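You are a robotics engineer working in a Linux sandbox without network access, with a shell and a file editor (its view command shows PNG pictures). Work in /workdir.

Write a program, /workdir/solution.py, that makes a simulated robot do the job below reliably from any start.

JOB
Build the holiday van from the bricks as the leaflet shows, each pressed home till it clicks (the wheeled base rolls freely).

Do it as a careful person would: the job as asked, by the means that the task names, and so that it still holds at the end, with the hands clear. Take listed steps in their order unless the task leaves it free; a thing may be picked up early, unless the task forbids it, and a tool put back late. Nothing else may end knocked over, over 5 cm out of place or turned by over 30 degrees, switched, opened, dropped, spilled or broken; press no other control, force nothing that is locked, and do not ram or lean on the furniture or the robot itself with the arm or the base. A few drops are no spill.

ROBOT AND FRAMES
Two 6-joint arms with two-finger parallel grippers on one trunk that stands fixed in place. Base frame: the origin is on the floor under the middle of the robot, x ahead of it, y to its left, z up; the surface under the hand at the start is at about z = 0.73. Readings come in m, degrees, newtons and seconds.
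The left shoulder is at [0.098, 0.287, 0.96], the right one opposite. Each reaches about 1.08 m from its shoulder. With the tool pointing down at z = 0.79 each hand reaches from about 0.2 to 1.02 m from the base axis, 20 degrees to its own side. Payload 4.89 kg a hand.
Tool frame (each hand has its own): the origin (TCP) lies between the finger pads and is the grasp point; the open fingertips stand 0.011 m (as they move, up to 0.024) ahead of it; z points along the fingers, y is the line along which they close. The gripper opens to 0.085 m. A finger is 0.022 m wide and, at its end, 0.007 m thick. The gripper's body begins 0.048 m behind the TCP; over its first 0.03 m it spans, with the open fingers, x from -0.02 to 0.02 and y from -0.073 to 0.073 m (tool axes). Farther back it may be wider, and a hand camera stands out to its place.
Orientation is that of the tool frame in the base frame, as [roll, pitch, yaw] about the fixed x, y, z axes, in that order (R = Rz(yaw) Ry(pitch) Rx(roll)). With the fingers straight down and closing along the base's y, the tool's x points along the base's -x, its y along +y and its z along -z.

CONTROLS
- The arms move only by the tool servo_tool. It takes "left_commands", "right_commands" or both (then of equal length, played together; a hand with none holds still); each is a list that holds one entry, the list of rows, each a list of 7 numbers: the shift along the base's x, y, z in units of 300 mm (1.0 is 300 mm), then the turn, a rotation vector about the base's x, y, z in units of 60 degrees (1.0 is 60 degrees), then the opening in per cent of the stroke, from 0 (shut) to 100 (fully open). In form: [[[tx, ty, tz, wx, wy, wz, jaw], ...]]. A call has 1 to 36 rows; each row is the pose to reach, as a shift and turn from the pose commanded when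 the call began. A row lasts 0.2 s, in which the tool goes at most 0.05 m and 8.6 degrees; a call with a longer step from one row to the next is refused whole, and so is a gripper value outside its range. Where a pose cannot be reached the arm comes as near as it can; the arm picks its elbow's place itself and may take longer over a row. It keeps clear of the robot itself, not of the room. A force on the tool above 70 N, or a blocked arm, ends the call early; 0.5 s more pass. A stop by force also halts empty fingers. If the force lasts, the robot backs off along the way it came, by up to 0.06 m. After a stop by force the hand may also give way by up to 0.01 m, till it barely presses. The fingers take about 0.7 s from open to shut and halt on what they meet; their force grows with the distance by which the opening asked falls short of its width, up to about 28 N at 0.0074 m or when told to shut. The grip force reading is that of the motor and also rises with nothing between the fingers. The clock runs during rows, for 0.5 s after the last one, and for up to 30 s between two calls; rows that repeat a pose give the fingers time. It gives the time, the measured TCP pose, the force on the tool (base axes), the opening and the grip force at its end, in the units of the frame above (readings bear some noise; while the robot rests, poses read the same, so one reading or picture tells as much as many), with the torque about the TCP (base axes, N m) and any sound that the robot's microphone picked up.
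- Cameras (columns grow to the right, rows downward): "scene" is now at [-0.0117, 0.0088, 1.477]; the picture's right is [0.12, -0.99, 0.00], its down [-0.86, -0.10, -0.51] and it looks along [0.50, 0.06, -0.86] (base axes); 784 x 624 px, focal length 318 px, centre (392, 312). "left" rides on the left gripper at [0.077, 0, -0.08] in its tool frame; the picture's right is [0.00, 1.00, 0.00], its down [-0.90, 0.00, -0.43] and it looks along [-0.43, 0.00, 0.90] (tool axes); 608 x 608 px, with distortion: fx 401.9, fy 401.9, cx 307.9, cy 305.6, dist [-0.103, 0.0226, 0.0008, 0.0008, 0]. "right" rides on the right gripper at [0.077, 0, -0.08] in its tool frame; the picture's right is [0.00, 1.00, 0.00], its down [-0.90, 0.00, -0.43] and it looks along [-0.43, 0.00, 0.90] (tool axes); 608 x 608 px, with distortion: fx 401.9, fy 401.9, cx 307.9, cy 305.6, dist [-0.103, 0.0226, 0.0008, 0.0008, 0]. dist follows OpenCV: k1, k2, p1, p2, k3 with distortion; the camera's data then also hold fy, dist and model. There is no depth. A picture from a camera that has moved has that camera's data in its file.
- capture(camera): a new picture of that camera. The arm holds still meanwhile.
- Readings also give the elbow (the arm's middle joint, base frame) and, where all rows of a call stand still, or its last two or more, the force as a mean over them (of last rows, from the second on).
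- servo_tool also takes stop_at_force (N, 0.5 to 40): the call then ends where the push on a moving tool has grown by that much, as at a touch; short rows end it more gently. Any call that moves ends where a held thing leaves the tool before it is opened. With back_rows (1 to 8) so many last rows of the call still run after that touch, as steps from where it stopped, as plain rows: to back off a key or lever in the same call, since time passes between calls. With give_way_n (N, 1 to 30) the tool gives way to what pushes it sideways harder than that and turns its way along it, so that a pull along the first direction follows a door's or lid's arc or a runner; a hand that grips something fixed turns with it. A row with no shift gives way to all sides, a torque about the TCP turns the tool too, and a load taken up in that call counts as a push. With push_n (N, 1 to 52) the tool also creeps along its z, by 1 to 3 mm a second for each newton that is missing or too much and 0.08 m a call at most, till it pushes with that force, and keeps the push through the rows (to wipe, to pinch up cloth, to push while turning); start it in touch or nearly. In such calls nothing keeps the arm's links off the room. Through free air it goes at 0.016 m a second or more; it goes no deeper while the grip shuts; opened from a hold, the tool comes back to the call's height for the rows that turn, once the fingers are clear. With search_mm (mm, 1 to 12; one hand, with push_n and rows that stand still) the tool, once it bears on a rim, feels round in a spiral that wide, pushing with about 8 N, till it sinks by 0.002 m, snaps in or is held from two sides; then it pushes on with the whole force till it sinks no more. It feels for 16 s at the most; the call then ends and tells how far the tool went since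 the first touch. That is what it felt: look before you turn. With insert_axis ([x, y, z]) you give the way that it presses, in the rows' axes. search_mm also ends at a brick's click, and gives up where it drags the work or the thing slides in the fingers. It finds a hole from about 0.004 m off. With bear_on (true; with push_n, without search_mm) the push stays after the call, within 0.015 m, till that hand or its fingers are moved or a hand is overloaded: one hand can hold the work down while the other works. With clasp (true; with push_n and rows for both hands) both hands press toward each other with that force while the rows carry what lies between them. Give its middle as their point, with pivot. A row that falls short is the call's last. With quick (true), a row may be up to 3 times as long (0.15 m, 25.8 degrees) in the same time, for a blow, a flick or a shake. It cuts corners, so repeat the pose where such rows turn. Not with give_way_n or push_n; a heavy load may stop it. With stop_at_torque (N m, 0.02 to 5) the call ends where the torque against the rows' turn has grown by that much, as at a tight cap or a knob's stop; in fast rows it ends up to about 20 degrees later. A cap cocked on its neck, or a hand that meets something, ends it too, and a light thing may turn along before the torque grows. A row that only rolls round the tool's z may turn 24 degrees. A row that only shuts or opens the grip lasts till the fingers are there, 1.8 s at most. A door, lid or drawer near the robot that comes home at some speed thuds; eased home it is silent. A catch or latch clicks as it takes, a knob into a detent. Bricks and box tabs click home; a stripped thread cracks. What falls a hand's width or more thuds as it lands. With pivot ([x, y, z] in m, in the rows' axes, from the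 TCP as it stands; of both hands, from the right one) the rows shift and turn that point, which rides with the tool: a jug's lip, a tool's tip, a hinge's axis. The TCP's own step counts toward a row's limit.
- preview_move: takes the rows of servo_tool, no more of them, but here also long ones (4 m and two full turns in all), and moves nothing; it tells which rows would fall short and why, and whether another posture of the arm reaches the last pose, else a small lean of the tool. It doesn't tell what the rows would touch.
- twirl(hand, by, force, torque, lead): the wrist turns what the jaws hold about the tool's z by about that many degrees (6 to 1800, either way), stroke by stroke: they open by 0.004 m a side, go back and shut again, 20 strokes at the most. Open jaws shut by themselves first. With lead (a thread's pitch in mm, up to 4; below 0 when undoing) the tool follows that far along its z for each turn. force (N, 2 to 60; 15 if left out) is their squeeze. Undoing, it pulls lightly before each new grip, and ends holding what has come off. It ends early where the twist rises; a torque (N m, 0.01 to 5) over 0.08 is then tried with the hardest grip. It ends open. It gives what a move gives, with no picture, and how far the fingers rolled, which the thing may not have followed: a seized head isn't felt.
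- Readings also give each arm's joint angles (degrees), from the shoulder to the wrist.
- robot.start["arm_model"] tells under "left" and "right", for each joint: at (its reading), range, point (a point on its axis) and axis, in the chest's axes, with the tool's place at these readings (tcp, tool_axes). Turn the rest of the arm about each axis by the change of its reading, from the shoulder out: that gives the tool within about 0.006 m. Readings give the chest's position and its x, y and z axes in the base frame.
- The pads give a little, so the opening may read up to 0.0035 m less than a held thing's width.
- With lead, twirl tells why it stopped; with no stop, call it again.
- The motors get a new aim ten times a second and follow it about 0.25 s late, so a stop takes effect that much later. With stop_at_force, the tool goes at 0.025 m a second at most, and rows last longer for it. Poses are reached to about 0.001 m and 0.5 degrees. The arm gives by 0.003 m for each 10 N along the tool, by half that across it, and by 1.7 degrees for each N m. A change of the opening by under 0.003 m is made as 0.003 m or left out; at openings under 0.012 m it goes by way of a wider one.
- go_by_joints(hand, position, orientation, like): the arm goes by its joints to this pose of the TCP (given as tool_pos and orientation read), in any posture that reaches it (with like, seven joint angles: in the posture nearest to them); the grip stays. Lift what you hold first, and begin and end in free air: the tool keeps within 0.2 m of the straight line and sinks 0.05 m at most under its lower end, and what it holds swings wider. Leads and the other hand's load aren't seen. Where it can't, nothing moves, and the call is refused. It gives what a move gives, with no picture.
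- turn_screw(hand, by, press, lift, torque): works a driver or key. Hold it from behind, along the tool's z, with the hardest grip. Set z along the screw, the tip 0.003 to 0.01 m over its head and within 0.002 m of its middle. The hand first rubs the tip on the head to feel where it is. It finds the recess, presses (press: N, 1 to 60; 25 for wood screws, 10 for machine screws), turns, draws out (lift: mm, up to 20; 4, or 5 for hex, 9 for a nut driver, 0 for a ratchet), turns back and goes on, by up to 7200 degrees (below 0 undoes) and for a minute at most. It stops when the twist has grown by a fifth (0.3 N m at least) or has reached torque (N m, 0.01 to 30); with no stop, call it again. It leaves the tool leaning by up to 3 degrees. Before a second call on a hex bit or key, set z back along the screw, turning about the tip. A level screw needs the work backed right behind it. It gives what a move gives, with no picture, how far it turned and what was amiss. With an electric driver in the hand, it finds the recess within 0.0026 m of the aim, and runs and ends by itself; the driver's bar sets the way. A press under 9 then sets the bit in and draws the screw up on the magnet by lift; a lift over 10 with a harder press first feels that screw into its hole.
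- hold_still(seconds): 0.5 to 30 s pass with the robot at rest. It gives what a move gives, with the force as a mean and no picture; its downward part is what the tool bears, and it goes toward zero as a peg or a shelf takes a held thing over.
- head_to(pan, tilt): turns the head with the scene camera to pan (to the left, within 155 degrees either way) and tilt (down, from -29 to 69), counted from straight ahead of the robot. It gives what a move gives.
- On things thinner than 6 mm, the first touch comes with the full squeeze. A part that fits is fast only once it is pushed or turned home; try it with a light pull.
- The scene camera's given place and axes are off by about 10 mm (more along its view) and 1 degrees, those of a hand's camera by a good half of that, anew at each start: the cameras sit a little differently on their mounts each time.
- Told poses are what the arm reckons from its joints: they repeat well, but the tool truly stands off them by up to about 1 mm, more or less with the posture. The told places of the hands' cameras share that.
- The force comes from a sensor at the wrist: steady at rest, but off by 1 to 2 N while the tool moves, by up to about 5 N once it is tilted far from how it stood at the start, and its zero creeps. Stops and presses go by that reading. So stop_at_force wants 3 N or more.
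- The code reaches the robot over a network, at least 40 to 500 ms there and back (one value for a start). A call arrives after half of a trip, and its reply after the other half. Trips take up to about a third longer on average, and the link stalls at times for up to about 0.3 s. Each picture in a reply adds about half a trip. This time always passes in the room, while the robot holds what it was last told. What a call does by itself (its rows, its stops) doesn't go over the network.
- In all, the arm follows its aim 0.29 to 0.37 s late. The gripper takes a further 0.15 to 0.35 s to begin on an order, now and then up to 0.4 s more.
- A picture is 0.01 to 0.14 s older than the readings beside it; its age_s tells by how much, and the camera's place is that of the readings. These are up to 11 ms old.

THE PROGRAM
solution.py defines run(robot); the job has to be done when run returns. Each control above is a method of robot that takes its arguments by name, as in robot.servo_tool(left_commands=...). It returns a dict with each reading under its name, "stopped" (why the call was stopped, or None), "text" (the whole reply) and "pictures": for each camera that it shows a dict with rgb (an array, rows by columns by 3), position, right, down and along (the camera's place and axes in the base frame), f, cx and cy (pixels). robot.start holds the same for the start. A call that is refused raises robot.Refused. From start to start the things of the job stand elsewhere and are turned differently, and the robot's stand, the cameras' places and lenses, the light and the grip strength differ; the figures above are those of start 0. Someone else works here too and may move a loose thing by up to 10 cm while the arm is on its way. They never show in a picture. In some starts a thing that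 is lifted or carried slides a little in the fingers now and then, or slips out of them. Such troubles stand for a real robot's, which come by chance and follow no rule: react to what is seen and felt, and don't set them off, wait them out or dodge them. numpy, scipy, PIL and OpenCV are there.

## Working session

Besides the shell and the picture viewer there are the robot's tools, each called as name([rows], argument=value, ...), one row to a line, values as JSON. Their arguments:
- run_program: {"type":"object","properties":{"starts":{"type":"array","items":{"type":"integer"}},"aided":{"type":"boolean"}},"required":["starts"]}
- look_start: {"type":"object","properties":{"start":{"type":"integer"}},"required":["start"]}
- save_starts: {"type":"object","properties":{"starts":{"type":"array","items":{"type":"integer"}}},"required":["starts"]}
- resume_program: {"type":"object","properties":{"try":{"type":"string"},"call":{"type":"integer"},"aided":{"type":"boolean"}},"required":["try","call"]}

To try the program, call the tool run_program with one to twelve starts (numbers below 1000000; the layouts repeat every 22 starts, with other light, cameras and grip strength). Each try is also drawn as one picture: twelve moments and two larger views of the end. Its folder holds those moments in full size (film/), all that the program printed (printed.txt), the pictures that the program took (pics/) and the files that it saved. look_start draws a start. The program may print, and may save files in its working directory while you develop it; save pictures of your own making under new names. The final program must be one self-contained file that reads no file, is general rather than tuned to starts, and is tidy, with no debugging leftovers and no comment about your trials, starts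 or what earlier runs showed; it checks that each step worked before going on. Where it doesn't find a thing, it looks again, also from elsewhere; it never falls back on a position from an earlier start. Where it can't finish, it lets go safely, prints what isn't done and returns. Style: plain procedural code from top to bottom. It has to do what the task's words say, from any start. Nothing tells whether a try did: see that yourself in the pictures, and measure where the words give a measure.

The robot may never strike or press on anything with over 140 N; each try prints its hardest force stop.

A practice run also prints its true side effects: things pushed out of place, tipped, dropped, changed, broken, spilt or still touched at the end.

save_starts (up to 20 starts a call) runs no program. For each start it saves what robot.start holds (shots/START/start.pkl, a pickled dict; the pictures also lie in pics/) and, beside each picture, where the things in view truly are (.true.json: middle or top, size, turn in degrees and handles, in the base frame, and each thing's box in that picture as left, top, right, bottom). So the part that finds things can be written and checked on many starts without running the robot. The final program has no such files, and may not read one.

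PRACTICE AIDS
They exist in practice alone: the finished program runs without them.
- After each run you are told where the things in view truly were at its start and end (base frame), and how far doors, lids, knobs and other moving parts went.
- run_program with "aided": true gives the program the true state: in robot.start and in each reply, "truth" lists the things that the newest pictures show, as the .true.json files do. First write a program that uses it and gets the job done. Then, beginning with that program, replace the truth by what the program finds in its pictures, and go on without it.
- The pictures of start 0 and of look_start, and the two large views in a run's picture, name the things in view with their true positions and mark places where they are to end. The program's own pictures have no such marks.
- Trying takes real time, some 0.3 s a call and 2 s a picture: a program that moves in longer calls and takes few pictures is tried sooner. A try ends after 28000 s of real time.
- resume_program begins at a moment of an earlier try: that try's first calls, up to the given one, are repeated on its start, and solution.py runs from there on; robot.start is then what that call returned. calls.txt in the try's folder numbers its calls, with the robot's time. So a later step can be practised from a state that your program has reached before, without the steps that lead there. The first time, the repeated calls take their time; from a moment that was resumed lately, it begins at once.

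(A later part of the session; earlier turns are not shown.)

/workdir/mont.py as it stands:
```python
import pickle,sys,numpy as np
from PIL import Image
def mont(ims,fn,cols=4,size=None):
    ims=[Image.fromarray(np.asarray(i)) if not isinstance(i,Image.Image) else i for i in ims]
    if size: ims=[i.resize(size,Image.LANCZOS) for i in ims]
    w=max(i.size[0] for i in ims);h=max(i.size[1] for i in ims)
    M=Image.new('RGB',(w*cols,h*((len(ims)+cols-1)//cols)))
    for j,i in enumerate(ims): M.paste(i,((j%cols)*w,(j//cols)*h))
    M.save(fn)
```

run_program(starts=[1,4,13,18,19,21,24,39], aided=true)

```text
start 1: the program ran to its end; ended at 149 s after 79 calls; force stops 0; side effects: none; picture: runs/009_start1/film.png
truly, at the start (base frame, m): dark grey wheeled base middle [0.668, 0.135, 0.76], turned 88.0 degrees; blue two-by-four brick middle [0.621, -0.304, 0.754], turned -133.0 degrees; blue two-by-four brick middle [0.599, 0.345, 0.746], turned -178.0 degrees; blue two-by-four brick middle [0.419, 0.165, 0.749], turned 109.0 degrees; blue two-by-four sloped brick middle [0.482, -0.311, 0.754], turned 135.0 degrees; blue two-by-four brick middle [0.582, 0.254, 0.754], turned -37.0 degrees; white one-by-four window frame middle [0.501, -0.089, 0.763], turned -81.0 degrees; white one-by-three window frame middle [0.45, 0.319, 0.763], turned -60.0 degrees; white one-by-three window frame middle [0.467, 0.255, 0.763], turned -151.0 degrees; blue two-by-four brick middle [0.441, 0.001, 0.754], turned -126.0 degrees; white three-by-four building plate middle [0.564, 0.086, 0.747], turned -88.0 degrees; white three-by-four building plate middle [0.638, -0.217, 0.747], turned 38.0 degrees; red two-by-two brick middle [0.476, -0.409, 0.754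], turned 55.0 degrees; yellow two-by-two brick middle [0.569, 0.155, 0.754], turned -21.0 degrees; green round brick middle [0.608, -0.429, 0.754], turned -159.0 degrees; toy wheel middle [0.629, 0.185, 0.756], turned to -0.0 degrees (shut 0.0, open 360.0)
truly, at the end (base frame, m): dark grey wheeled base middle [0.668, 0.135, 0.76], turned 88.0 degrees; blue two-by-four brick middle [0.621, -0.304, 0.754], turned -133.0 degrees; blue two-by-four brick middle [0.599, 0.345, 0.746], turned -178.0 degrees; blue two-by-four brick middle [0.419, 0.165, 0.749], turned 109.0 degrees; blue two-by-four sloped brick middle [0.482, -0.311, 0.754], turned 135.0 degrees; blue two-by-four brick middle [0.582, 0.254, 0.754], turned -37.0 degrees; white one-by-four window frame middle [0.501, -0.089, 0.763], turned -81.0 degrees; white one-by-three window frame middle [0.45, 0.319, 0.763], turned -60.0 degrees; white one-by-three window frame middle [0.467, 0.255, 0.763], turned -151.0 degrees; blue two-by-four brick middle [0.441, 0.001, 0.754], turned -126.0 degrees; white three-by-four building plate middle [0.564, 0.086, 0.747], turned -88.0 degrees; white three-by-four building plate middle [0.638, -0.217, 0.747], turned 38.0 degrees; red two-by-two brick middle [0.476, -0.409, 0.754], turned 55.0 degrees; yellow two-by-two brick middle [0.569, 0.155, 0.754], turned -21.0 degrees; green round brick middle [0.608, -0.429, 0.754], turned -159.0 degrees; toy wheel middle [0.629, 0.185, 0.756], turned to -0.0 degrees (shut 0.0, open 360.0)
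truly, parts that move: toy wheel turns from 0 (shut) to 360 (open) degrees: -0 at the start, -0 to -0 on the way, -0 at the end

start 4: the program ran to its end; ended at 102 s after 65 calls; force stops 0; side effects: none; picture: runs/009_start4/film.png
truly, at the start (base frame, m): dark grey wheeled base middle [0.516, 0.122, 0.76], turned -90.0 degrees; blue two-by-four brick middle [0.339, 0.158, 0.754], turned 1.0 degrees; blue two-by-four brick middle [0.368, 0.426, 0.752], turned -64.0 degrees; blue two-by-four brick middle [0.491, 0.228, 0.754], turned 12.0 degrees; blue two-by-four sloped brick middle [0.446, -0.324, 0.754], turned -21.0 degrees; blue two-by-four brick middle [0.317, 0.253, 0.754], turned -8.0 degrees; white one-by-four window frame middle [0.321, 0.334, 0.763], turned 97.0 degrees; white one-by-three window frame middle [0.273, 0.392, 0.76], turned -178.0 degrees; white one-by-three window frame middle [0.269, -0.03, 0.759], turned 170.0 degrees; blue two-by-four brick middle [0.384, -0.239, 0.754], turned -113.0 degrees; white three-by-four building plate middle [0.404, 0.263, 0.747], turned 96.0 degrees; white three-by-four building plate middle [0.338, 0.041, 0.747], turned 62.0 degrees; red two-by-two brick middle [0.459, -0.13, 0.754], turned 11.0 degrees; yellow two-by-two brick middle [0.441, 0.415, 0.754], turned 74.0 degrees; green round brick middle [0.475, -0.247, 0.754], turned -6.0 degrees; toy wheel middle [0.476, 0.172, 0.756], turned to -0.0 degrees (shut 0.0, open 360.0)
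truly, at the end (base frame, m): dark grey wheeled base middle [0.516, 0.122, 0.76], turned -90.0 degrees; blue two-by-four brick middle [0.339, 0.158, 0.754], turned 1.0 degrees; blue two-by-four brick middle [0.368, 0.426, 0.752], turned -64.0 degrees; blue two-by-four brick middle [0.491, 0.228, 0.754], turned 12.0 degrees; blue two-by-four sloped brick middle [0.446, -0.324, 0.754], turned -21.0 degrees; blue two-by-four brick middle [0.317, 0.253, 0.754], turned -8.0 degrees; white one-by-four window frame middle [0.321, 0.334, 0.763], turned 97.0 degrees; white one-by-three window frame middle [0.273, 0.392, 0.76], turned -178.0 degrees; white one-by-three window frame middle [0.269, -0.03, 0.759], turned 170.0 degrees; blue two-by-four brick middle [0.384, -0.239, 0.754], turned -113.0 degrees; white three-by-four building plate middle [0.404, 0.263, 0.747], turned 96.0 degrees; white three-by-four building plate middle [0.338, 0.041, 0.747], turned 62.0 degrees; red two-by-two brick middle [0.459, -0.13, 0.754], turned 11.0 degrees; yellow two-by-two brick middle [0.441, 0.415, 0.754], turned 74.0 degrees; green round brick middle [0.475, -0.247, 0.754], turned -6.0 degrees; toy wheel middle [0.476, 0.172, 0.756], turned to -0.0 degrees (shut 0.0, open 360.0)
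truly, parts that move: toy wheel turns from 0 (shut) to 360 (open) degrees: -0 at the start, -0 to -0 on the way, -0 at the end

start 13: the program ran to its end; ended at 99 s after 63 calls; force stops 0; side effects: none; picture: runs/009_start13/film.png
truly, at the start (base frame, m): dark grey wheeled base middle [0.454, 0.025, 0.76], turned -90.0 degrees; blue two-by-four brick middle [0.236, -0.063, 0.754], turned 110.0 degrees; blue two-by-four brick middle [0.421, 0.155, 0.754], turned 93.0 degrees; blue two-by-four sloped brick middle [0.416, -0.312, 0.754], turned -60.0 degrees; blue two-by-four brick middle [0.411, 0.271, 0.754], turned -174.0 degrees; white one-by-four window frame middle [0.237, 0.176, 0.763], turned 21.0 degrees; white one-by-three window frame middle [0.381, 0.346, 0.738], turned 7.0 degrees; white one-by-three window frame middle [0.238, 0.063, 0.763], turned -47.0 degrees; blue two-by-four brick middle [0.325, -0.338, 0.754], turned -37.0 degrees; white three-by-four building plate middle [0.343, 0.117, 0.747], turned 109.0 degrees; white three-by-four building plate middle [0.238, -0.177, 0.747], turned 169.0 degrees; red two-by-two brick middle [0.382, -0.448, 0.754], turned 23.0 degrees; yellow two-by-two brick middle [0.306, 0.338, 0.747], turned 90.0 degrees; green round brick middle [0.427, -0.224, 0.754], turned 134.0 degrees; toy wheel middle [0.494, 0.074, 0.756], turned to -0.0 degrees (shut 0.0, open 360.0); toy wheel middle [0.414, 0.074, 0.756], turned to -0.0 degrees (shut 0.0, open 360.0)
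truly, at the end (base frame, m): dark grey wheeled base middle [0.454, 0.025, 0.76], turned -90.0 degrees; blue two-by-four brick middle [0.248, -0.49, 0.751], turned 140.0 degrees; blue two-by-four brick middle [0.236, -0.063, 0.754], turned 110.0 degrees; blue two-by-four brick middle [0.421, 0.155, 0.754], turned 93.0 degrees; blue two-by-four sloped brick middle [0.416, -0.312, 0.754], turned -60.0 degrees; blue two-by-four brick middle [0.411, 0.271, 0.754], turned -174.0 degrees; white one-by-four window frame middle [0.237, 0.176, 0.763], turned 21.0 degrees; white one-by-three window frame middle [0.381, 0.346, 0.738], turned 7.0 degrees; white one-by-three window frame middle [0.238, 0.063, 0.763], turned -47.0 degrees; blue two-by-four brick middle [0.325, -0.338, 0.754], turned -37.0 degrees; white three-by-four building plate middle [0.343, 0.117, 0.747], turned 109.0 degrees; white three-by-four building plate middle [0.238, -0.177, 0.747], turned 169.0 degrees; red two-by-two brick middle [0.382, -0.448, 0.754], turned 23.0 degrees; yellow two-by-two brick middle [0.306, 0.338, 0.747], turned 90.0 degrees; green round brick middle [0.427, -0.224, 0.754], turned 134.0 degrees; van leaflet middle [0.681, -0.156, 0.863], turned -91.0 degrees
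truly, parts that move: toy wheel turns from 0 (shut) to 360 (open) degrees: -0 at the start, -0 to -0 on the way, -0 at the end; toy wheel turns from 0 (shut) to 360 (open) degrees: -0 at the start, -0 to -0 on the way, -0 at the end; toy wheel turns from 0 (shut) to 360 (open) degrees: -0 at the start, -0 to -0 on the way, -0 at the end

start 18: the program ran to its end; ended at 105 s after 65 calls; force stops 0; side effects: none; picture: runs/009_start18/film.png
truly, at the start (base frame, m): dark grey wheeled base middle [0.566, 0.022, 0.76], turned -90.0 degrees; blue two-by-four brick middle [0.513, -0.192, 0.754], turned -69.0 degrees; blue two-by-four brick middle [0.313, 0.216, 0.747], turned 97.0 degrees; blue two-by-four brick middle [0.383, 0.338, 0.747], turned 180.0 degrees; blue two-by-four sloped brick middle [0.418, -0.476, 0.754], turned 171.0 degrees; blue two-by-four brick middle [0.535, 0.328, 0.751], turned 89.0 degrees; white one-by-four window frame middle [0.396, -0.169, 0.763], turned 41.0 degrees; white one-by-three window frame middle [0.358, 0.031, 0.763], turned 76.0 degrees; white one-by-three window frame middle [0.4, -0.04, 0.763], turned 28.0 degrees; blue two-by-four brick middle [0.325, -0.28, 0.751], turned -11.0 degrees; white three-by-four building plate middle [0.527, 0.152, 0.747], turned 32.0 degrees; white three-by-four building plate middle [0.541, -0.352, 0.747], turned 163.0 degrees; red two-by-two brick middle [0.5, -0.448, 0.754], turned 15.0 degrees; yellow two-by-two brick middle [0.423, 0.155, 0.754], turned -159.0 degrees; green round brick middle [0.325, -0.466, 0.748], turned 89.0 degrees; toy wheel middle [0.526, 0.072, 0.756], turned to -0.0 degrees (shut 0.0, open 360.0)
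truly, at the end (base frame, m): dark grey wheeled base middle [0.566, 0.022, 0.76], turned -90.0 degrees; blue two-by-four brick middle [0.513, -0.192, 0.754], turned -69.0 degrees; blue two-by-four brick middle [0.313, 0.216, 0.747], turned 97.0 degrees; blue two-by-four brick middle [0.383, 0.338, 0.747], turned 180.0 degrees; blue two-by-four sloped brick middle [0.418, -0.476, 0.754], turned 171.0 degrees; blue two-by-four brick middle [0.535, 0.328, 0.751], turned 89.0 degrees; white one-by-four window frame middle [0.396, -0.169, 0.763], turned 41.0 degrees; white one-by-three window frame middle [0.358, 0.031, 0.763], turned 76.0 degrees; white one-by-three window frame middle [0.4, -0.04, 0.763], turned 28.0 degrees; blue two-by-four brick middle [0.325, -0.28, 0.751], turned -11.0 degrees; white three-by-four building plate middle [0.527, 0.152, 0.747], turned 32.0 degrees; white three-by-four building plate middle [0.541, -0.352, 0.747], turned 163.0 degrees; red two-by-two brick middle [0.5, -0.448, 0.754], turned 15.0 degrees; yellow two-by-two brick middle [0.423, 0.155, 0.754], turned -159.0 degrees; green round brick middle [0.325, -0.466, 0.748], turned 89.0 degrees; brick board middle [0.505, -0.08, 0.736], turned -90.0 degrees
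truly, parts that move: toy wheel turns from 0 (shut) to 360 (open) degrees: -0 at the start, -0 to -0 on the way, -0 at the end

start 19: the program ran to its end; ended at 104 s after 65 calls; force stops 0; side effects: none; picture: runs/009_start19/film.png
truly, at the start (base frame, m): dark grey wheeled base middle [0.667, 0.204, 0.76], turned -45.0 degrees; blue two-by-four brick middle [0.84, -0.116, 0.754], turned -177.0 degrees; blue two-by-four brick middle [0.431, 0.283, 0.754], turned 136.0 degrees; blue two-by-four brick middle [0.535, 0.076, 0.754], turned -123.0 degrees; blue two-by-four sloped brick middle [0.563, -0.064, 0.746], turned -177.0 degrees; blue two-by-four brick middle [0.488, 0.344, 0.754], turned 132.0 degrees; white one-by-four window frame middle [0.397, 0.181, 0.763], turned 108.0 degrees; white one-by-three window frame middle [0.334, 0.27, 0.763], turned -21.0 degrees; white one-by-three window frame middle [0.628, -0.011, 0.763], turned -41.0 degrees; blue two-by-four brick middle [0.885, -0.201, 0.754], turned -35.0 degrees; white three-by-four building plate middle [0.435, 0.401, 0.745], turned -133.0 degrees; white three-by-four building plate middle [0.687, -0.128, 0.747], turned -151.0 degrees; red two-by-two brick middle [0.764, 0.017, 0.754], turned 123.0 degrees; yellow two-by-two brick middle [0.537, 0.287, 0.754], turned 1.0 degrees; green round brick middle [0.964, -0.148, 0.754], turned -92.0 degrees; toy wheel middle [0.661, 0.267, 0.756], turned to -0.0 degrees (shut 0.0, open 360.0)
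truly, at the end (base frame, m): dark grey wheeled base middle [0.667, 0.204, 0.76], turned -45.0 degrees; blue two-by-four brick middle [0.84, -0.116, 0.754], turned -177.0 degrees; blue two-by-four brick middle [0.431, 0.283, 0.754], turned 136.0 degrees; blue two-by-four brick middle [0.535, 0.076, 0.754], turned -123.0 degrees; blue two-by-four sloped brick middle [0.563, -0.064, 0.746], turned -177.0 degrees; blue two-by-four brick middle [0.488, 0.344, 0.754], turned 132.0 degrees; white one-by-four window frame middle [0.397, 0.181, 0.763], turned 108.0 degrees; white one-by-three window frame middle [0.334, 0.27, 0.763], turned -21.0 degrees; white one-by-three window frame middle [0.628, -0.011, 0.763], turned -41.0 degrees; blue two-by-four brick middle [0.885, -0.201, 0.754], turned -35.0 degrees; white three-by-four building plate middle [0.435, 0.401, 0.745], turned -133.0 degrees; white three-by-four building plate middle [0.687, -0.128, 0.747], turned -151.0 degrees; red two-by-two brick middle [0.764, 0.017, 0.754], turned 123.0 degrees; yellow two-by-two brick middle [0.537, 0.287, 0.754], turned 1.0 degrees; green round brick middle [0.964, -0.148, 0.754], turned -92.0 degrees; toy wheel middle [0.604, 0.21, 0.756], turned to -0.0 degrees (shut 0.0, open 360.0)
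truly, parts that move: toy wheel turns from 0 (shut) to 360 (open) degrees: -0 at the start, -0 to -0 on the way, -0 at the end

start 21: the program ran to its end; ended at 113 s after 65 calls; force stops 0; side effects: none; picture: runs/009_start21/film.png
truly, at the start (base frame, m): dark grey wheeled base middle [0.516, 0.072, 0.76], turned -90.0 degrees; blue two-by-four brick middle [0.483, -0.375, 0.754], turned 41.0 degrees; blue two-by-four brick middle [0.28, 0.249, 0.753], turned -154.0 degrees; blue two-by-four brick middle [0.483, 0.203, 0.754], turned 93.0 degrees; blue two-by-four sloped brick middle [0.394, -0.384, 0.754], turned 115.0 degrees; blue two-by-four brick middle [0.466, 0.332, 0.754], turned -68.0 degrees; white one-by-four window frame middle [0.366, 0.221, 0.763], turned -139.0 degrees; white one-by-three window frame middle [0.269, 0.181, 0.751], turned -90.0 degrees; white one-by-three window frame middle [0.432, 0.16, 0.763], turned 106.0 degrees; blue two-by-four brick middle [0.457, -0.152, 0.754], turned 102.0 degrees; white three-by-four building plate middle [0.304, 0.046, 0.747], turned -123.0 degrees; white three-by-four building plate middle [0.302, -0.231, 0.747], turned -105.0 degrees; red two-by-two brick middle [0.493, -0.257, 0.754], turned 19.0 degrees; yellow two-by-two brick middle [0.343, 0.382, 0.749], turned -32.0 degrees; green round brick middle [0.315, -0.391, 0.754], turned 57.0 degrees; van leaflet middle [0.779, 0.03, 0.863], turned -99.0 degrees
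truly, at the end (base frame, m): dark grey wheeled base middle [0.516, 0.072, 0.76], turned -90.0 degrees; blue two-by-four brick middle [0.483, -0.375, 0.754], turned 41.0 degrees; blue two-by-four brick middle [0.28, 0.249, 0.753], turned -154.0 degrees; blue two-by-four brick middle [0.483, 0.203, 0.754], turned 93.0 degrees; blue two-by-four sloped brick middle [0.394, -0.384, 0.754], turned 115.0 degrees; blue two-by-four brick middle [0.466, 0.332, 0.754], turned -68.0 degrees; white one-by-four window frame middle [0.366, 0.221, 0.763], turned -139.0 degrees; white one-by-three window frame middle [0.269, 0.181, 0.751], turned -90.0 degrees; white one-by-three window frame middle [0.432, 0.16, 0.763], turned 106.0 degrees; blue two-by-four brick middle [0.457, -0.152, 0.754], turned 102.0 degrees; white three-by-four building plate middle [0.304, 0.046, 0.747], turned -123.0 degrees; white three-by-four building plate middle [0.302, -0.231, 0.747], turned -105.0 degrees; red two-by-two brick middle [0.493, -0.257, 0.754], turned 19.0 degrees; yellow two-by-two brick middle [0.343, 0.382, 0.749], turned -32.0 degrees; green round brick middle [0.315, -0.391, 0.754], turned 57.0 degrees; toy wheel middle [0.476, 0.122, 0.756], turned to -0.0 degrees (shut 0.0, open 360.0)
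truly, parts that move: toy wheel turns from 0 (shut) to 360 (open) degrees: -0 at the start, -0 to -0 on the way, -0 at the end

start 24: the program ran to its end; ended at 101 s after 65 calls; force stops 0; side effects: none; picture: runs/009_start24/film.png
truly, at the start (base frame, m): dark grey wheeled base middle [0.653, 0.21, 0.76], turned -46.0 degrees; blue two-by-four brick middle [0.58, -0.076, 0.742], turned -45.0 degrees; blue two-by-four brick middle [0.418, 0.291, 0.754], turned 135.0 degrees; blue two-by-four brick middle [0.521, 0.256, 0.754], turned -95.0 degrees; blue two-by-four sloped brick middle [0.965, -0.2, 0.752], turned 24.0 degrees; blue two-by-four brick middle [0.478, 0.328, 0.754], turned -155.0 degrees; white one-by-four window frame middle [0.383, 0.201, 0.763], turned -117.0 degrees; white one-by-three window frame middle [0.497, 0.188, 0.763], turned -77.0 degrees; white one-by-three window frame middle [0.477, 0.072, 0.763], turned 29.0 degrees; blue two-by-four brick middle [0.857, -0.085, 0.754], turned 87.0 degrees; white three-by-four building plate middle [0.555, 0.035, 0.747], turned 29.0 degrees; white three-by-four building plate middle [0.66, -0.114, 0.747], turned 94.0 degrees; red two-by-two brick middle [0.895, -0.271, 0.75], turned -91.0 degrees; yellow two-by-two brick middle [0.426, 0.389, 0.754], turned 168.0 degrees; green round brick middle [0.829, -0.19, 0.754], turned 16.0 degrees; toy wheel middle [0.647, 0.273, 0.756], turned to -0.0 degrees (shut 0.0, open 360.0)
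truly, at the end (base frame, m): dark grey wheeled base middle [0.653, 0.21, 0.76], turned -46.0 degrees; blue two-by-four brick middle [0.58, -0.076, 0.742], turned -45.0 degrees; blue two-by-four brick middle [0.418, 0.291, 0.754], turned 135.0 degrees; blue two-by-four brick middle [0.521, 0.256, 0.754], turned -95.0 degrees; blue two-by-four sloped brick middle [0.965, -0.2, 0.752], turned 24.0 degrees; blue two-by-four brick middle [0.478, 0.328, 0.754], turned -155.0 degrees; white one-by-four window frame middle [0.383, 0.201, 0.763], turned -117.0 degrees; white one-by-three window frame middle [0.497, 0.188, 0.763], turned -77.0 degrees; white one-by-three window frame middle [0.477, 0.072, 0.763], turned 29.0 degrees; blue two-by-four brick middle [0.857, -0.085, 0.754], turned 87.0 degrees; white three-by-four building plate middle [0.555, 0.035, 0.747], turned 29.0 degrees; white three-by-four building plate middle [0.66, -0.114, 0.747], turned 94.0 degrees; red two-by-two brick middle [0.895, -0.271, 0.75], turned -91.0 degrees; yellow two-by-two brick middle [0.426, 0.389, 0.754], turned 168.0 degrees; green round brick middle [0.829, -0.19, 0.754], turned 16.0 degrees; toy wheel middle [0.59, 0.217, 0.756], turned to -0.0 degrees (shut 0.0, open 360.0)
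truly, parts that move: toy wheel turns from 0 (shut) to 360 (open) degrees: -0 at the start, -0 to -0 on the way, -0 at the end

start 39: the program ran to its end; ended at 109 s after 65 calls; force stops 0; side effects: none; picture: runs/009_start39/film.png
truly, at the start (base frame, m): dark grey wheeled base middle [0.722, 0.211, 0.76], turned -45.0 degrees; blue two-by-four brick middle [0.822, -0.209, 0.754], turned 11.0 degrees; blue two-by-four brick middle [0.428, 0.27, 0.754], turned -23.0 degrees; blue two-by-four brick middle [0.671, -0.004, 0.754], turned -149.0 degrees; blue two-by-four sloped brick middle [0.754, -0.096, 0.754], turned -41.0 degrees; blue two-by-four brick middle [0.566, 0.098, 0.754], turned -93.0 degrees; white one-by-four window frame middle [0.511, 0.193, 0.763], turned -70.0 degrees; white one-by-three window frame middle [0.432, 0.187, 0.763], turned 160.0 degrees; white one-by-three window frame middle [0.591, 0.176, 0.763], turned 168.0 degrees; blue two-by-four brick middle [0.942, -0.295, 0.751], turned 114.0 degrees; white three-by-four building plate middle [0.6, 0.274, 0.747], turned 125.0 degrees; white three-by-four building plate middle [0.805, -0.001, 0.747], turned -99.0 degrees; red two-by-two brick middle [0.907, -0.024, 0.754], turned 152.0 degrees; yellow two-by-two brick middle [0.585, 0.005, 0.749], turned 94.0 degrees; green round brick middle [0.824, -0.112, 0.754], turned -42.0 degrees; toy wheel middle [0.716, 0.274, 0.756], turned to -0.0 degrees (shut 0.0, open 360.0)
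truly, at the end (base frame, m): dark grey wheeled base middle [0.722, 0.211, 0.76], turned -45.0 degrees; blue two-by-four brick middle [0.822, -0.209, 0.754], turned 11.0 degrees; blue two-by-four brick middle [0.428, 0.27, 0.754], turned -23.0 degrees; blue two-by-four brick middle [0.671, -0.004, 0.754], turned -149.0 degrees; blue two-by-four sloped brick middle [0.754, -0.096, 0.754], turned -41.0 degrees; blue two-by-four brick middle [0.566, 0.098, 0.754], turned -93.0 degrees; white one-by-four window frame middle [0.511, 0.193, 0.763], turned -70.0 degrees; white one-by-three window frame middle [0.432, 0.187, 0.763], turned 160.0 degrees; white one-by-three window frame middle [0.591, 0.176, 0.763], turned 168.0 degrees; blue two-by-four brick middle [0.942, -0.295, 0.751], turned 114.0 degrees; white three-by-four building plate middle [0.6, 0.274, 0.747], turned 125.0 degrees; white three-by-four building plate middle [0.805, -0.001, 0.747], turned -99.0 degrees; red two-by-two brick middle [0.907, -0.024, 0.754], turned 152.0 degrees; yellow two-by-two brick middle [0.585, 0.005, 0.749], turned 94.0 degrees; green round brick middle [0.824, -0.112, 0.754], turned -42.0 degrees; toy wheel middle [0.659, 0.217, 0.756], turned to -0.0 degrees (shut 0.0, open 360.0)
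truly, parts that move: toy wheel turns from 0 (shut) to 360 (open) degrees: -0 at the start, -0 to -0 on the way, -0 at the end
```

```bash
cd /workdir; python3 - <<'E'
import pickle
from mont import *
d=pickle.load(open('runs/009_start1/data.pkl','rb'))['data']
G=[x for x in d if x['tag']=='gripper']
print(len(G))
mont([x['pic']['rgb'] for x in G],'pics/a.png',3,(500,500))
for x in G: print(x['r']['left_tool_pos'],x['r']['left_orientation'],x['r']['left_opening'],x['pic']['position'],x['pic']['along'])
E
```

```text
5
[0.4996, 0.1503, 1.0009] [-179.9, 0.0, -89.9] 0.0851 [ 0.4996 -0.1588  1.0634] [-0.0021  0.9862 -0.1653]
[0.4997, 0.1503, 1.0009] [179.6, 0.0, -89.9] 0.0644 [ 0.4996 -0.1588  1.0634] [-0.0021  0.9862 -0.1653]
[0.4997, 0.1503, 1.0009] [179.6, 0.0, -89.9] 0.0325 [ 0.4996 -0.1588  1.0634] [-0.0021  0.9862 -0.1653]
[0.4997, 0.1503, 1.0009] [179.6, 0.0, -89.9] 0.0163 [ 0.4996 -0.1588  1.0634] [-0.0021  0.9862 -0.1653]
[0.5, 0.1499, 0.9998] [-180.0, -0.2, -180.0] 0.0851 [ 0.4996 -0.1588  1.0634] [-0.0021  0.9862 -0.1653]
```

View /workdir/pics/a.png

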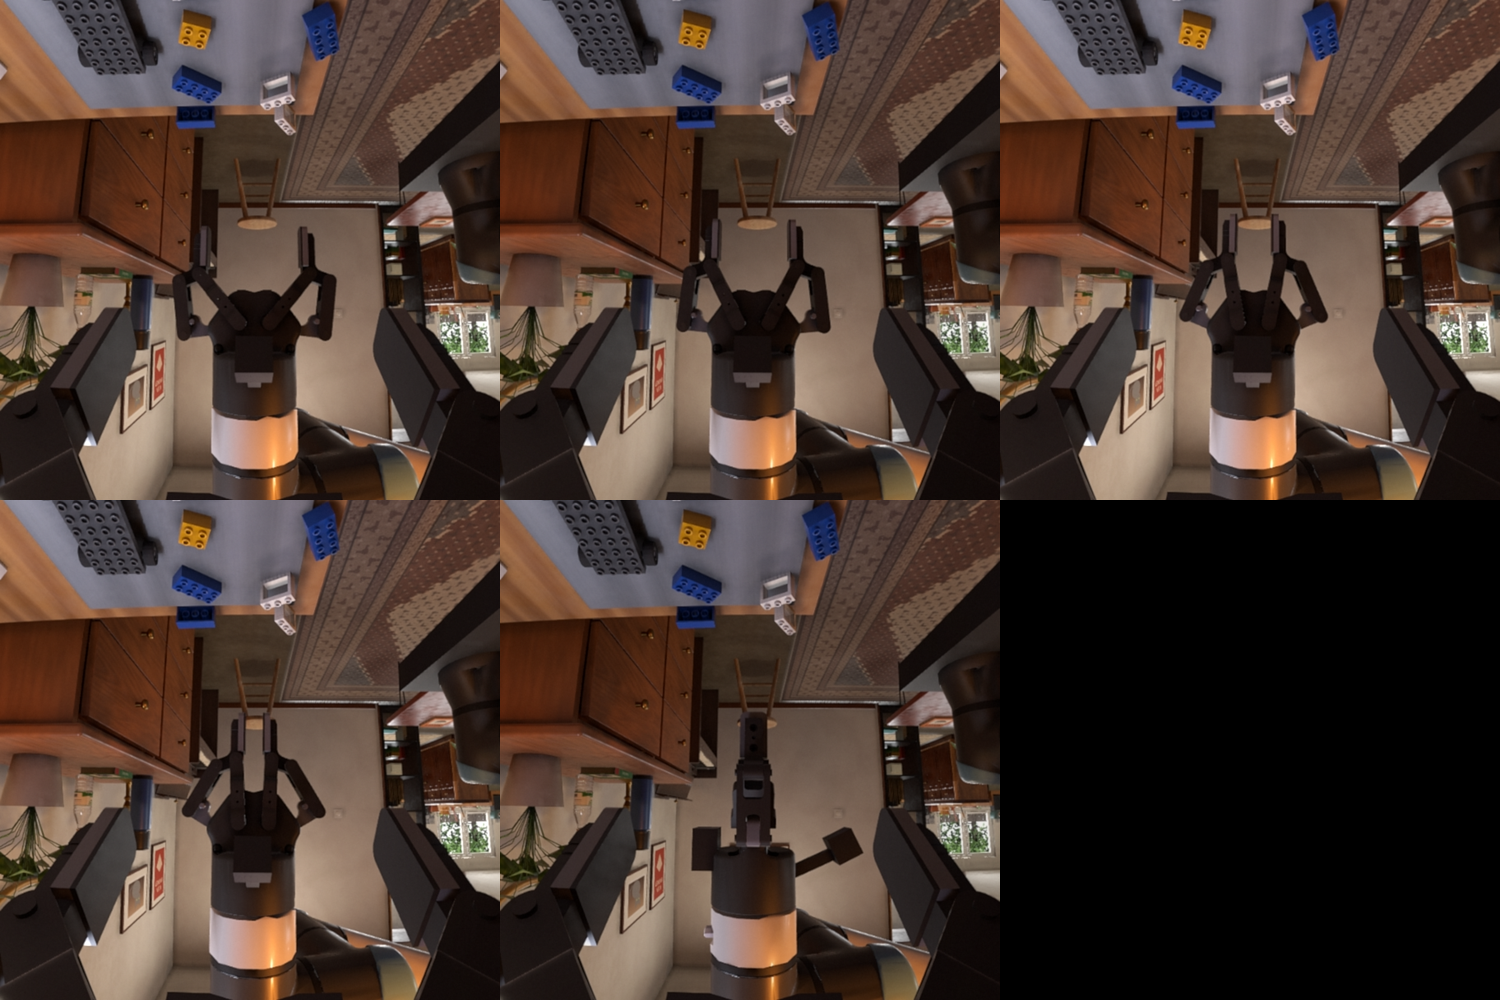

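```bash
cd /workdir; python3 - <<'E'
import pickle,cv2
from mont import *
from scipy.spatial.transform import Rotation as Rot
d=pickle.load(open('runs/009_start1/data.pkl','rb'))['data']
G=[x for x in d if x['tag']=='gripper']
out=[]
for k in (0,1,3,4):
    x=G[k];p=x['pic'];R=Rot.from_euler('xyz',x['r']['left_orientation'],degrees=True).as_matrix();t=np.array(x['r']['left_tool_pos'])
    s=3.0
    a,z=np.meshgrid(np.arange(-110,110,1/s),np.arange(-170,35,1/s))
    P=np.stack([a*(k==4),a*(k!=4),z],-1)/1000@R.T+t
    C=(P-p['position'])@np.array([p['right'],p['down'],p['along']]).T
    uv,_=cv2.projectPoints(C.reshape(-1,3),np.zeros(3),np.zeros(3),np.array([[p['f'],0,p['cx']],[0,p['fy'],p['cy']],[0,0,1]]),p['dist'])
    uv=uv.reshape(a.shape+(2,)).astype(np.float32)
    im=cv2.remap((255*(p['rgb']/255.)**0.55).astype(np.uint8),uv[...,0],uv[...,1],cv2.INTER_CUBIC)
    for v in range(-100,101,20):
        c=int((v+110)*s); im[::3,c]=(0,255,0); cv2.putText(im,str(v),(c,12),0,0.4,(255,255,0))
    for v in range(-160,31,20):
        c=int((v+170)*s); im[c,::3]=(0,255,0); cv2.putText(im,str(v),(0,c),0,0.4,(255,255,0))
    out.append(im)
mont(out,'pics/a.png',2)
E
```

```text
(no output)
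```

View /workdir/pics/a.png

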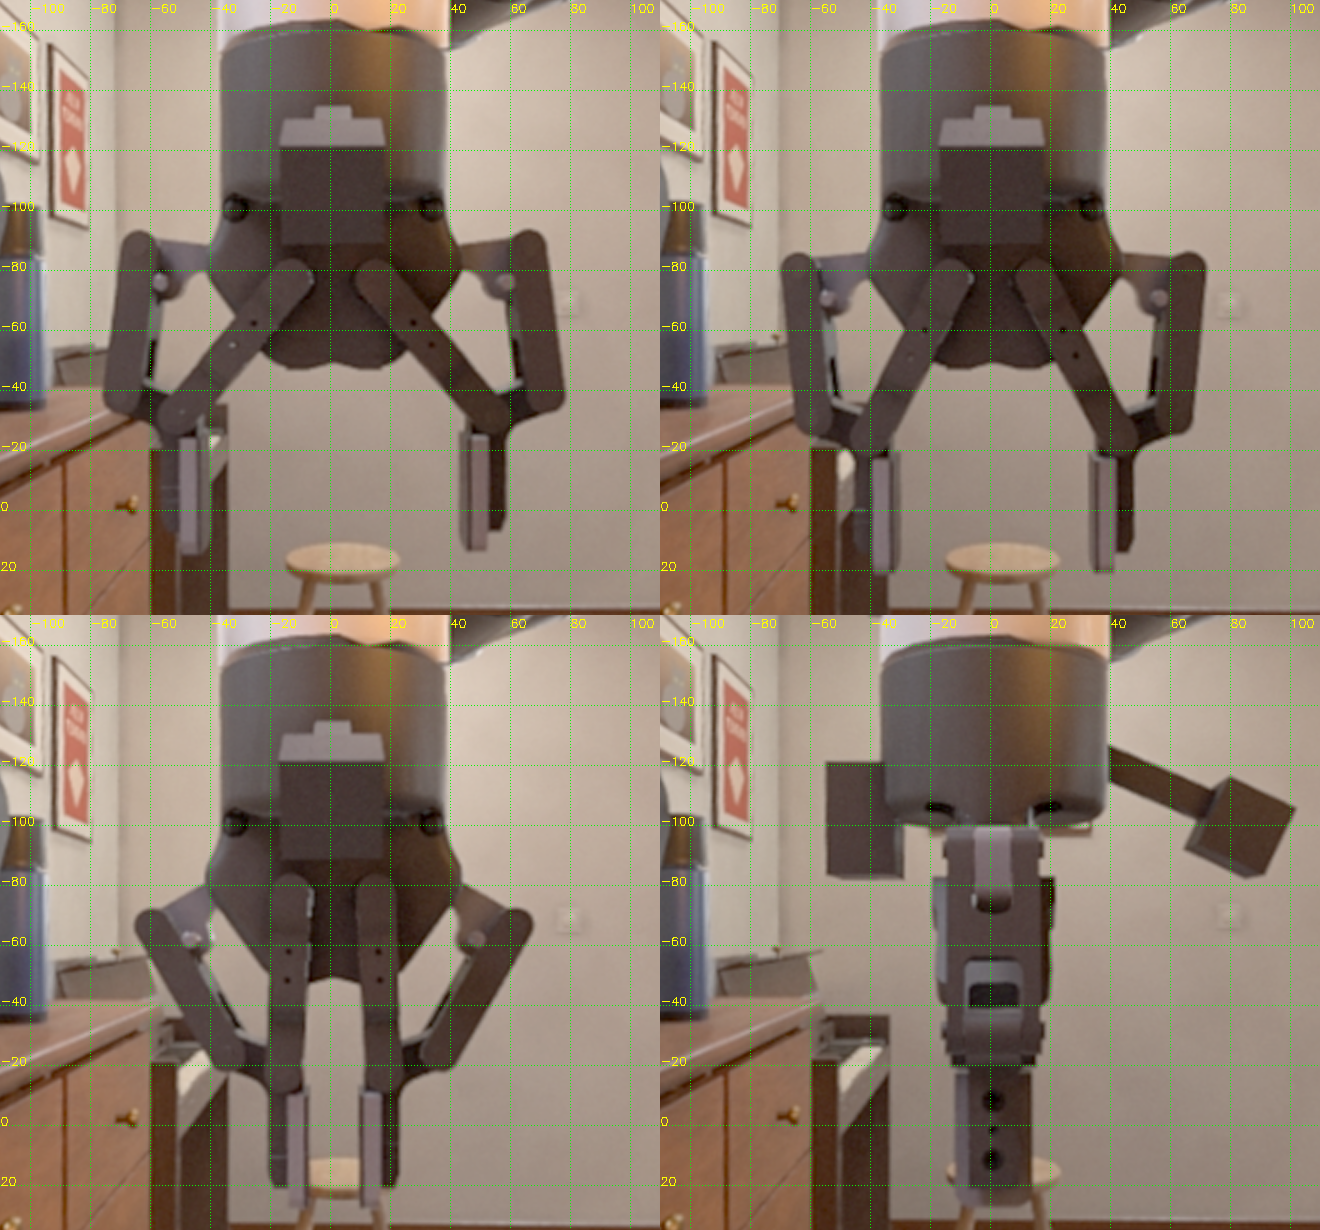

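```bash
cd /workdir
python3 - <<'E'
import pickle,numpy as np,glob
from scipy.spatial.transform import Rotation as Rot
np.set_printoptions(precision=2,suppress=True,linewidth=150)
for f in sorted(glob.glob('runs/009_*/data.pkl'))[:5]:
    d=pickle.load(open(f,'rb'))['data']
    for h in('left','right'):
        A=[]
        for x in d:
            if x['hand']!=h: continue
            p=x['pic'];R=Rot.from_euler('xyz',x['r'][h+'_orientation'],degrees=True).as_matrix();t=np.array(x['r'][h+'_tool_pos'])
            C=np.array([p['right'],p['down'],p['along']]).T
            N=Rot.from_euler('y',-25.4,degrees=True).as_matrix()@np.array([[0,1,0],[-1,0,0],[0,0,1]]).T
            A.append(np.r_[R.T@(p['position']-t)*1000,Rot.from_matrix(R.T@C@N.T).as_rotvec(degrees=True)])
        A=np.array(A);print(f[5:17],h,A.mean(0),A.std(0),p['f'],p['fy'],p['cx'],p['cy'],p['dist'])
E
python3 -c "import torch" 2>&1 | tail -1; which gcc
```

```text
009_start1/d left [ 77.24   0.53 -80.62   0.05  -0.1   -0.08] [0.18 0.25 0.33 0.05 0.05 0.05] 401.9 401.9 307.9 305.6 [-0.1   0.02  0.    0.    0.  ]
009_start1/d right [ 76.11  -0.01 -79.98   0.04  -0.11  -0.07] [0.17 0.21 0.22 0.05 0.04 0.06] 401.9 401.9 307.9 305.6 [-0.1   0.02  0.    0.    0.  ]
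009_start13/ left [ 77.26   0.44 -80.7    0.02  -0.09   0.13] [0.2  0.15 0.19 0.04 0.04 0.03] 401.9 401.9 307.9 305.6 [-0.1   0.02  0.    0.    0.  ]
009_start13/ right [ 76.04  -0.07 -79.98   0.02  -0.09   0.12] [0.19 0.23 0.16 0.04 0.03 0.02] 401.9 401.9 307.9 305.6 [-0.1   0.02  0.    0.    0.  ]
009_start18/ left [ 77.27   0.41 -80.64  -0.07   0.01   0.04] [0.17 0.16 0.15 0.09 0.07 0.04] 401.9 401.9 307.9 305.6 [-0.1   0.02  0.    0.    0.  ]
009_start18/ right [ 76.03  -0.07 -80.11  -0.09  -0.01   0.03] [0.15 0.2  0.15 0.07 0.1  0.04] 401.9 401.9 307.9 305.6 [-0.1   0.02  0.    0.    0.  ]
009_start19/ left [ 77.2    0.45 -80.65   0.07  -0.07   0.02] [0.19 0.2  0.18 0.05 0.05 0.04] 401.9 401.9 307.9 305.6 [-0.1   0.02  0.    0.    0.  ]
009_start19/ right [ 77.05  -0.09 -79.57   0.05  -0.1    0.01] [0.16 0.2  0.21 0.06 0.08 0.04] 401.9 401.9 307.9 305.6 [-0.1   0.02  0.    0.    0.  ]
009_start21/ left [ 77.3    0.52 -80.68  -0.07  -0.14  -0.04] [0.16 0.17 0.18 0.07 0.08 0.05] 401.9 401.9 307.9 305.6 [-0.1   0.02  0.    0.    0.  ]
009_start21/ right [ 76.08   0.02 -79.98  -0.05  -0.15  -0.04] [0.18 0.2  0.2  0.07 0.06 0.06] 401.9 401.9 307.9 305.6 [-0.1   0.02  0.    0.    0.  ]
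ModuleNotFoundError: No module named 'torch'which: no gcc in (/usr/local/sbin:/usr/local/bin:/usr/sbin:/usr/bin:/sbin:/bin)
```

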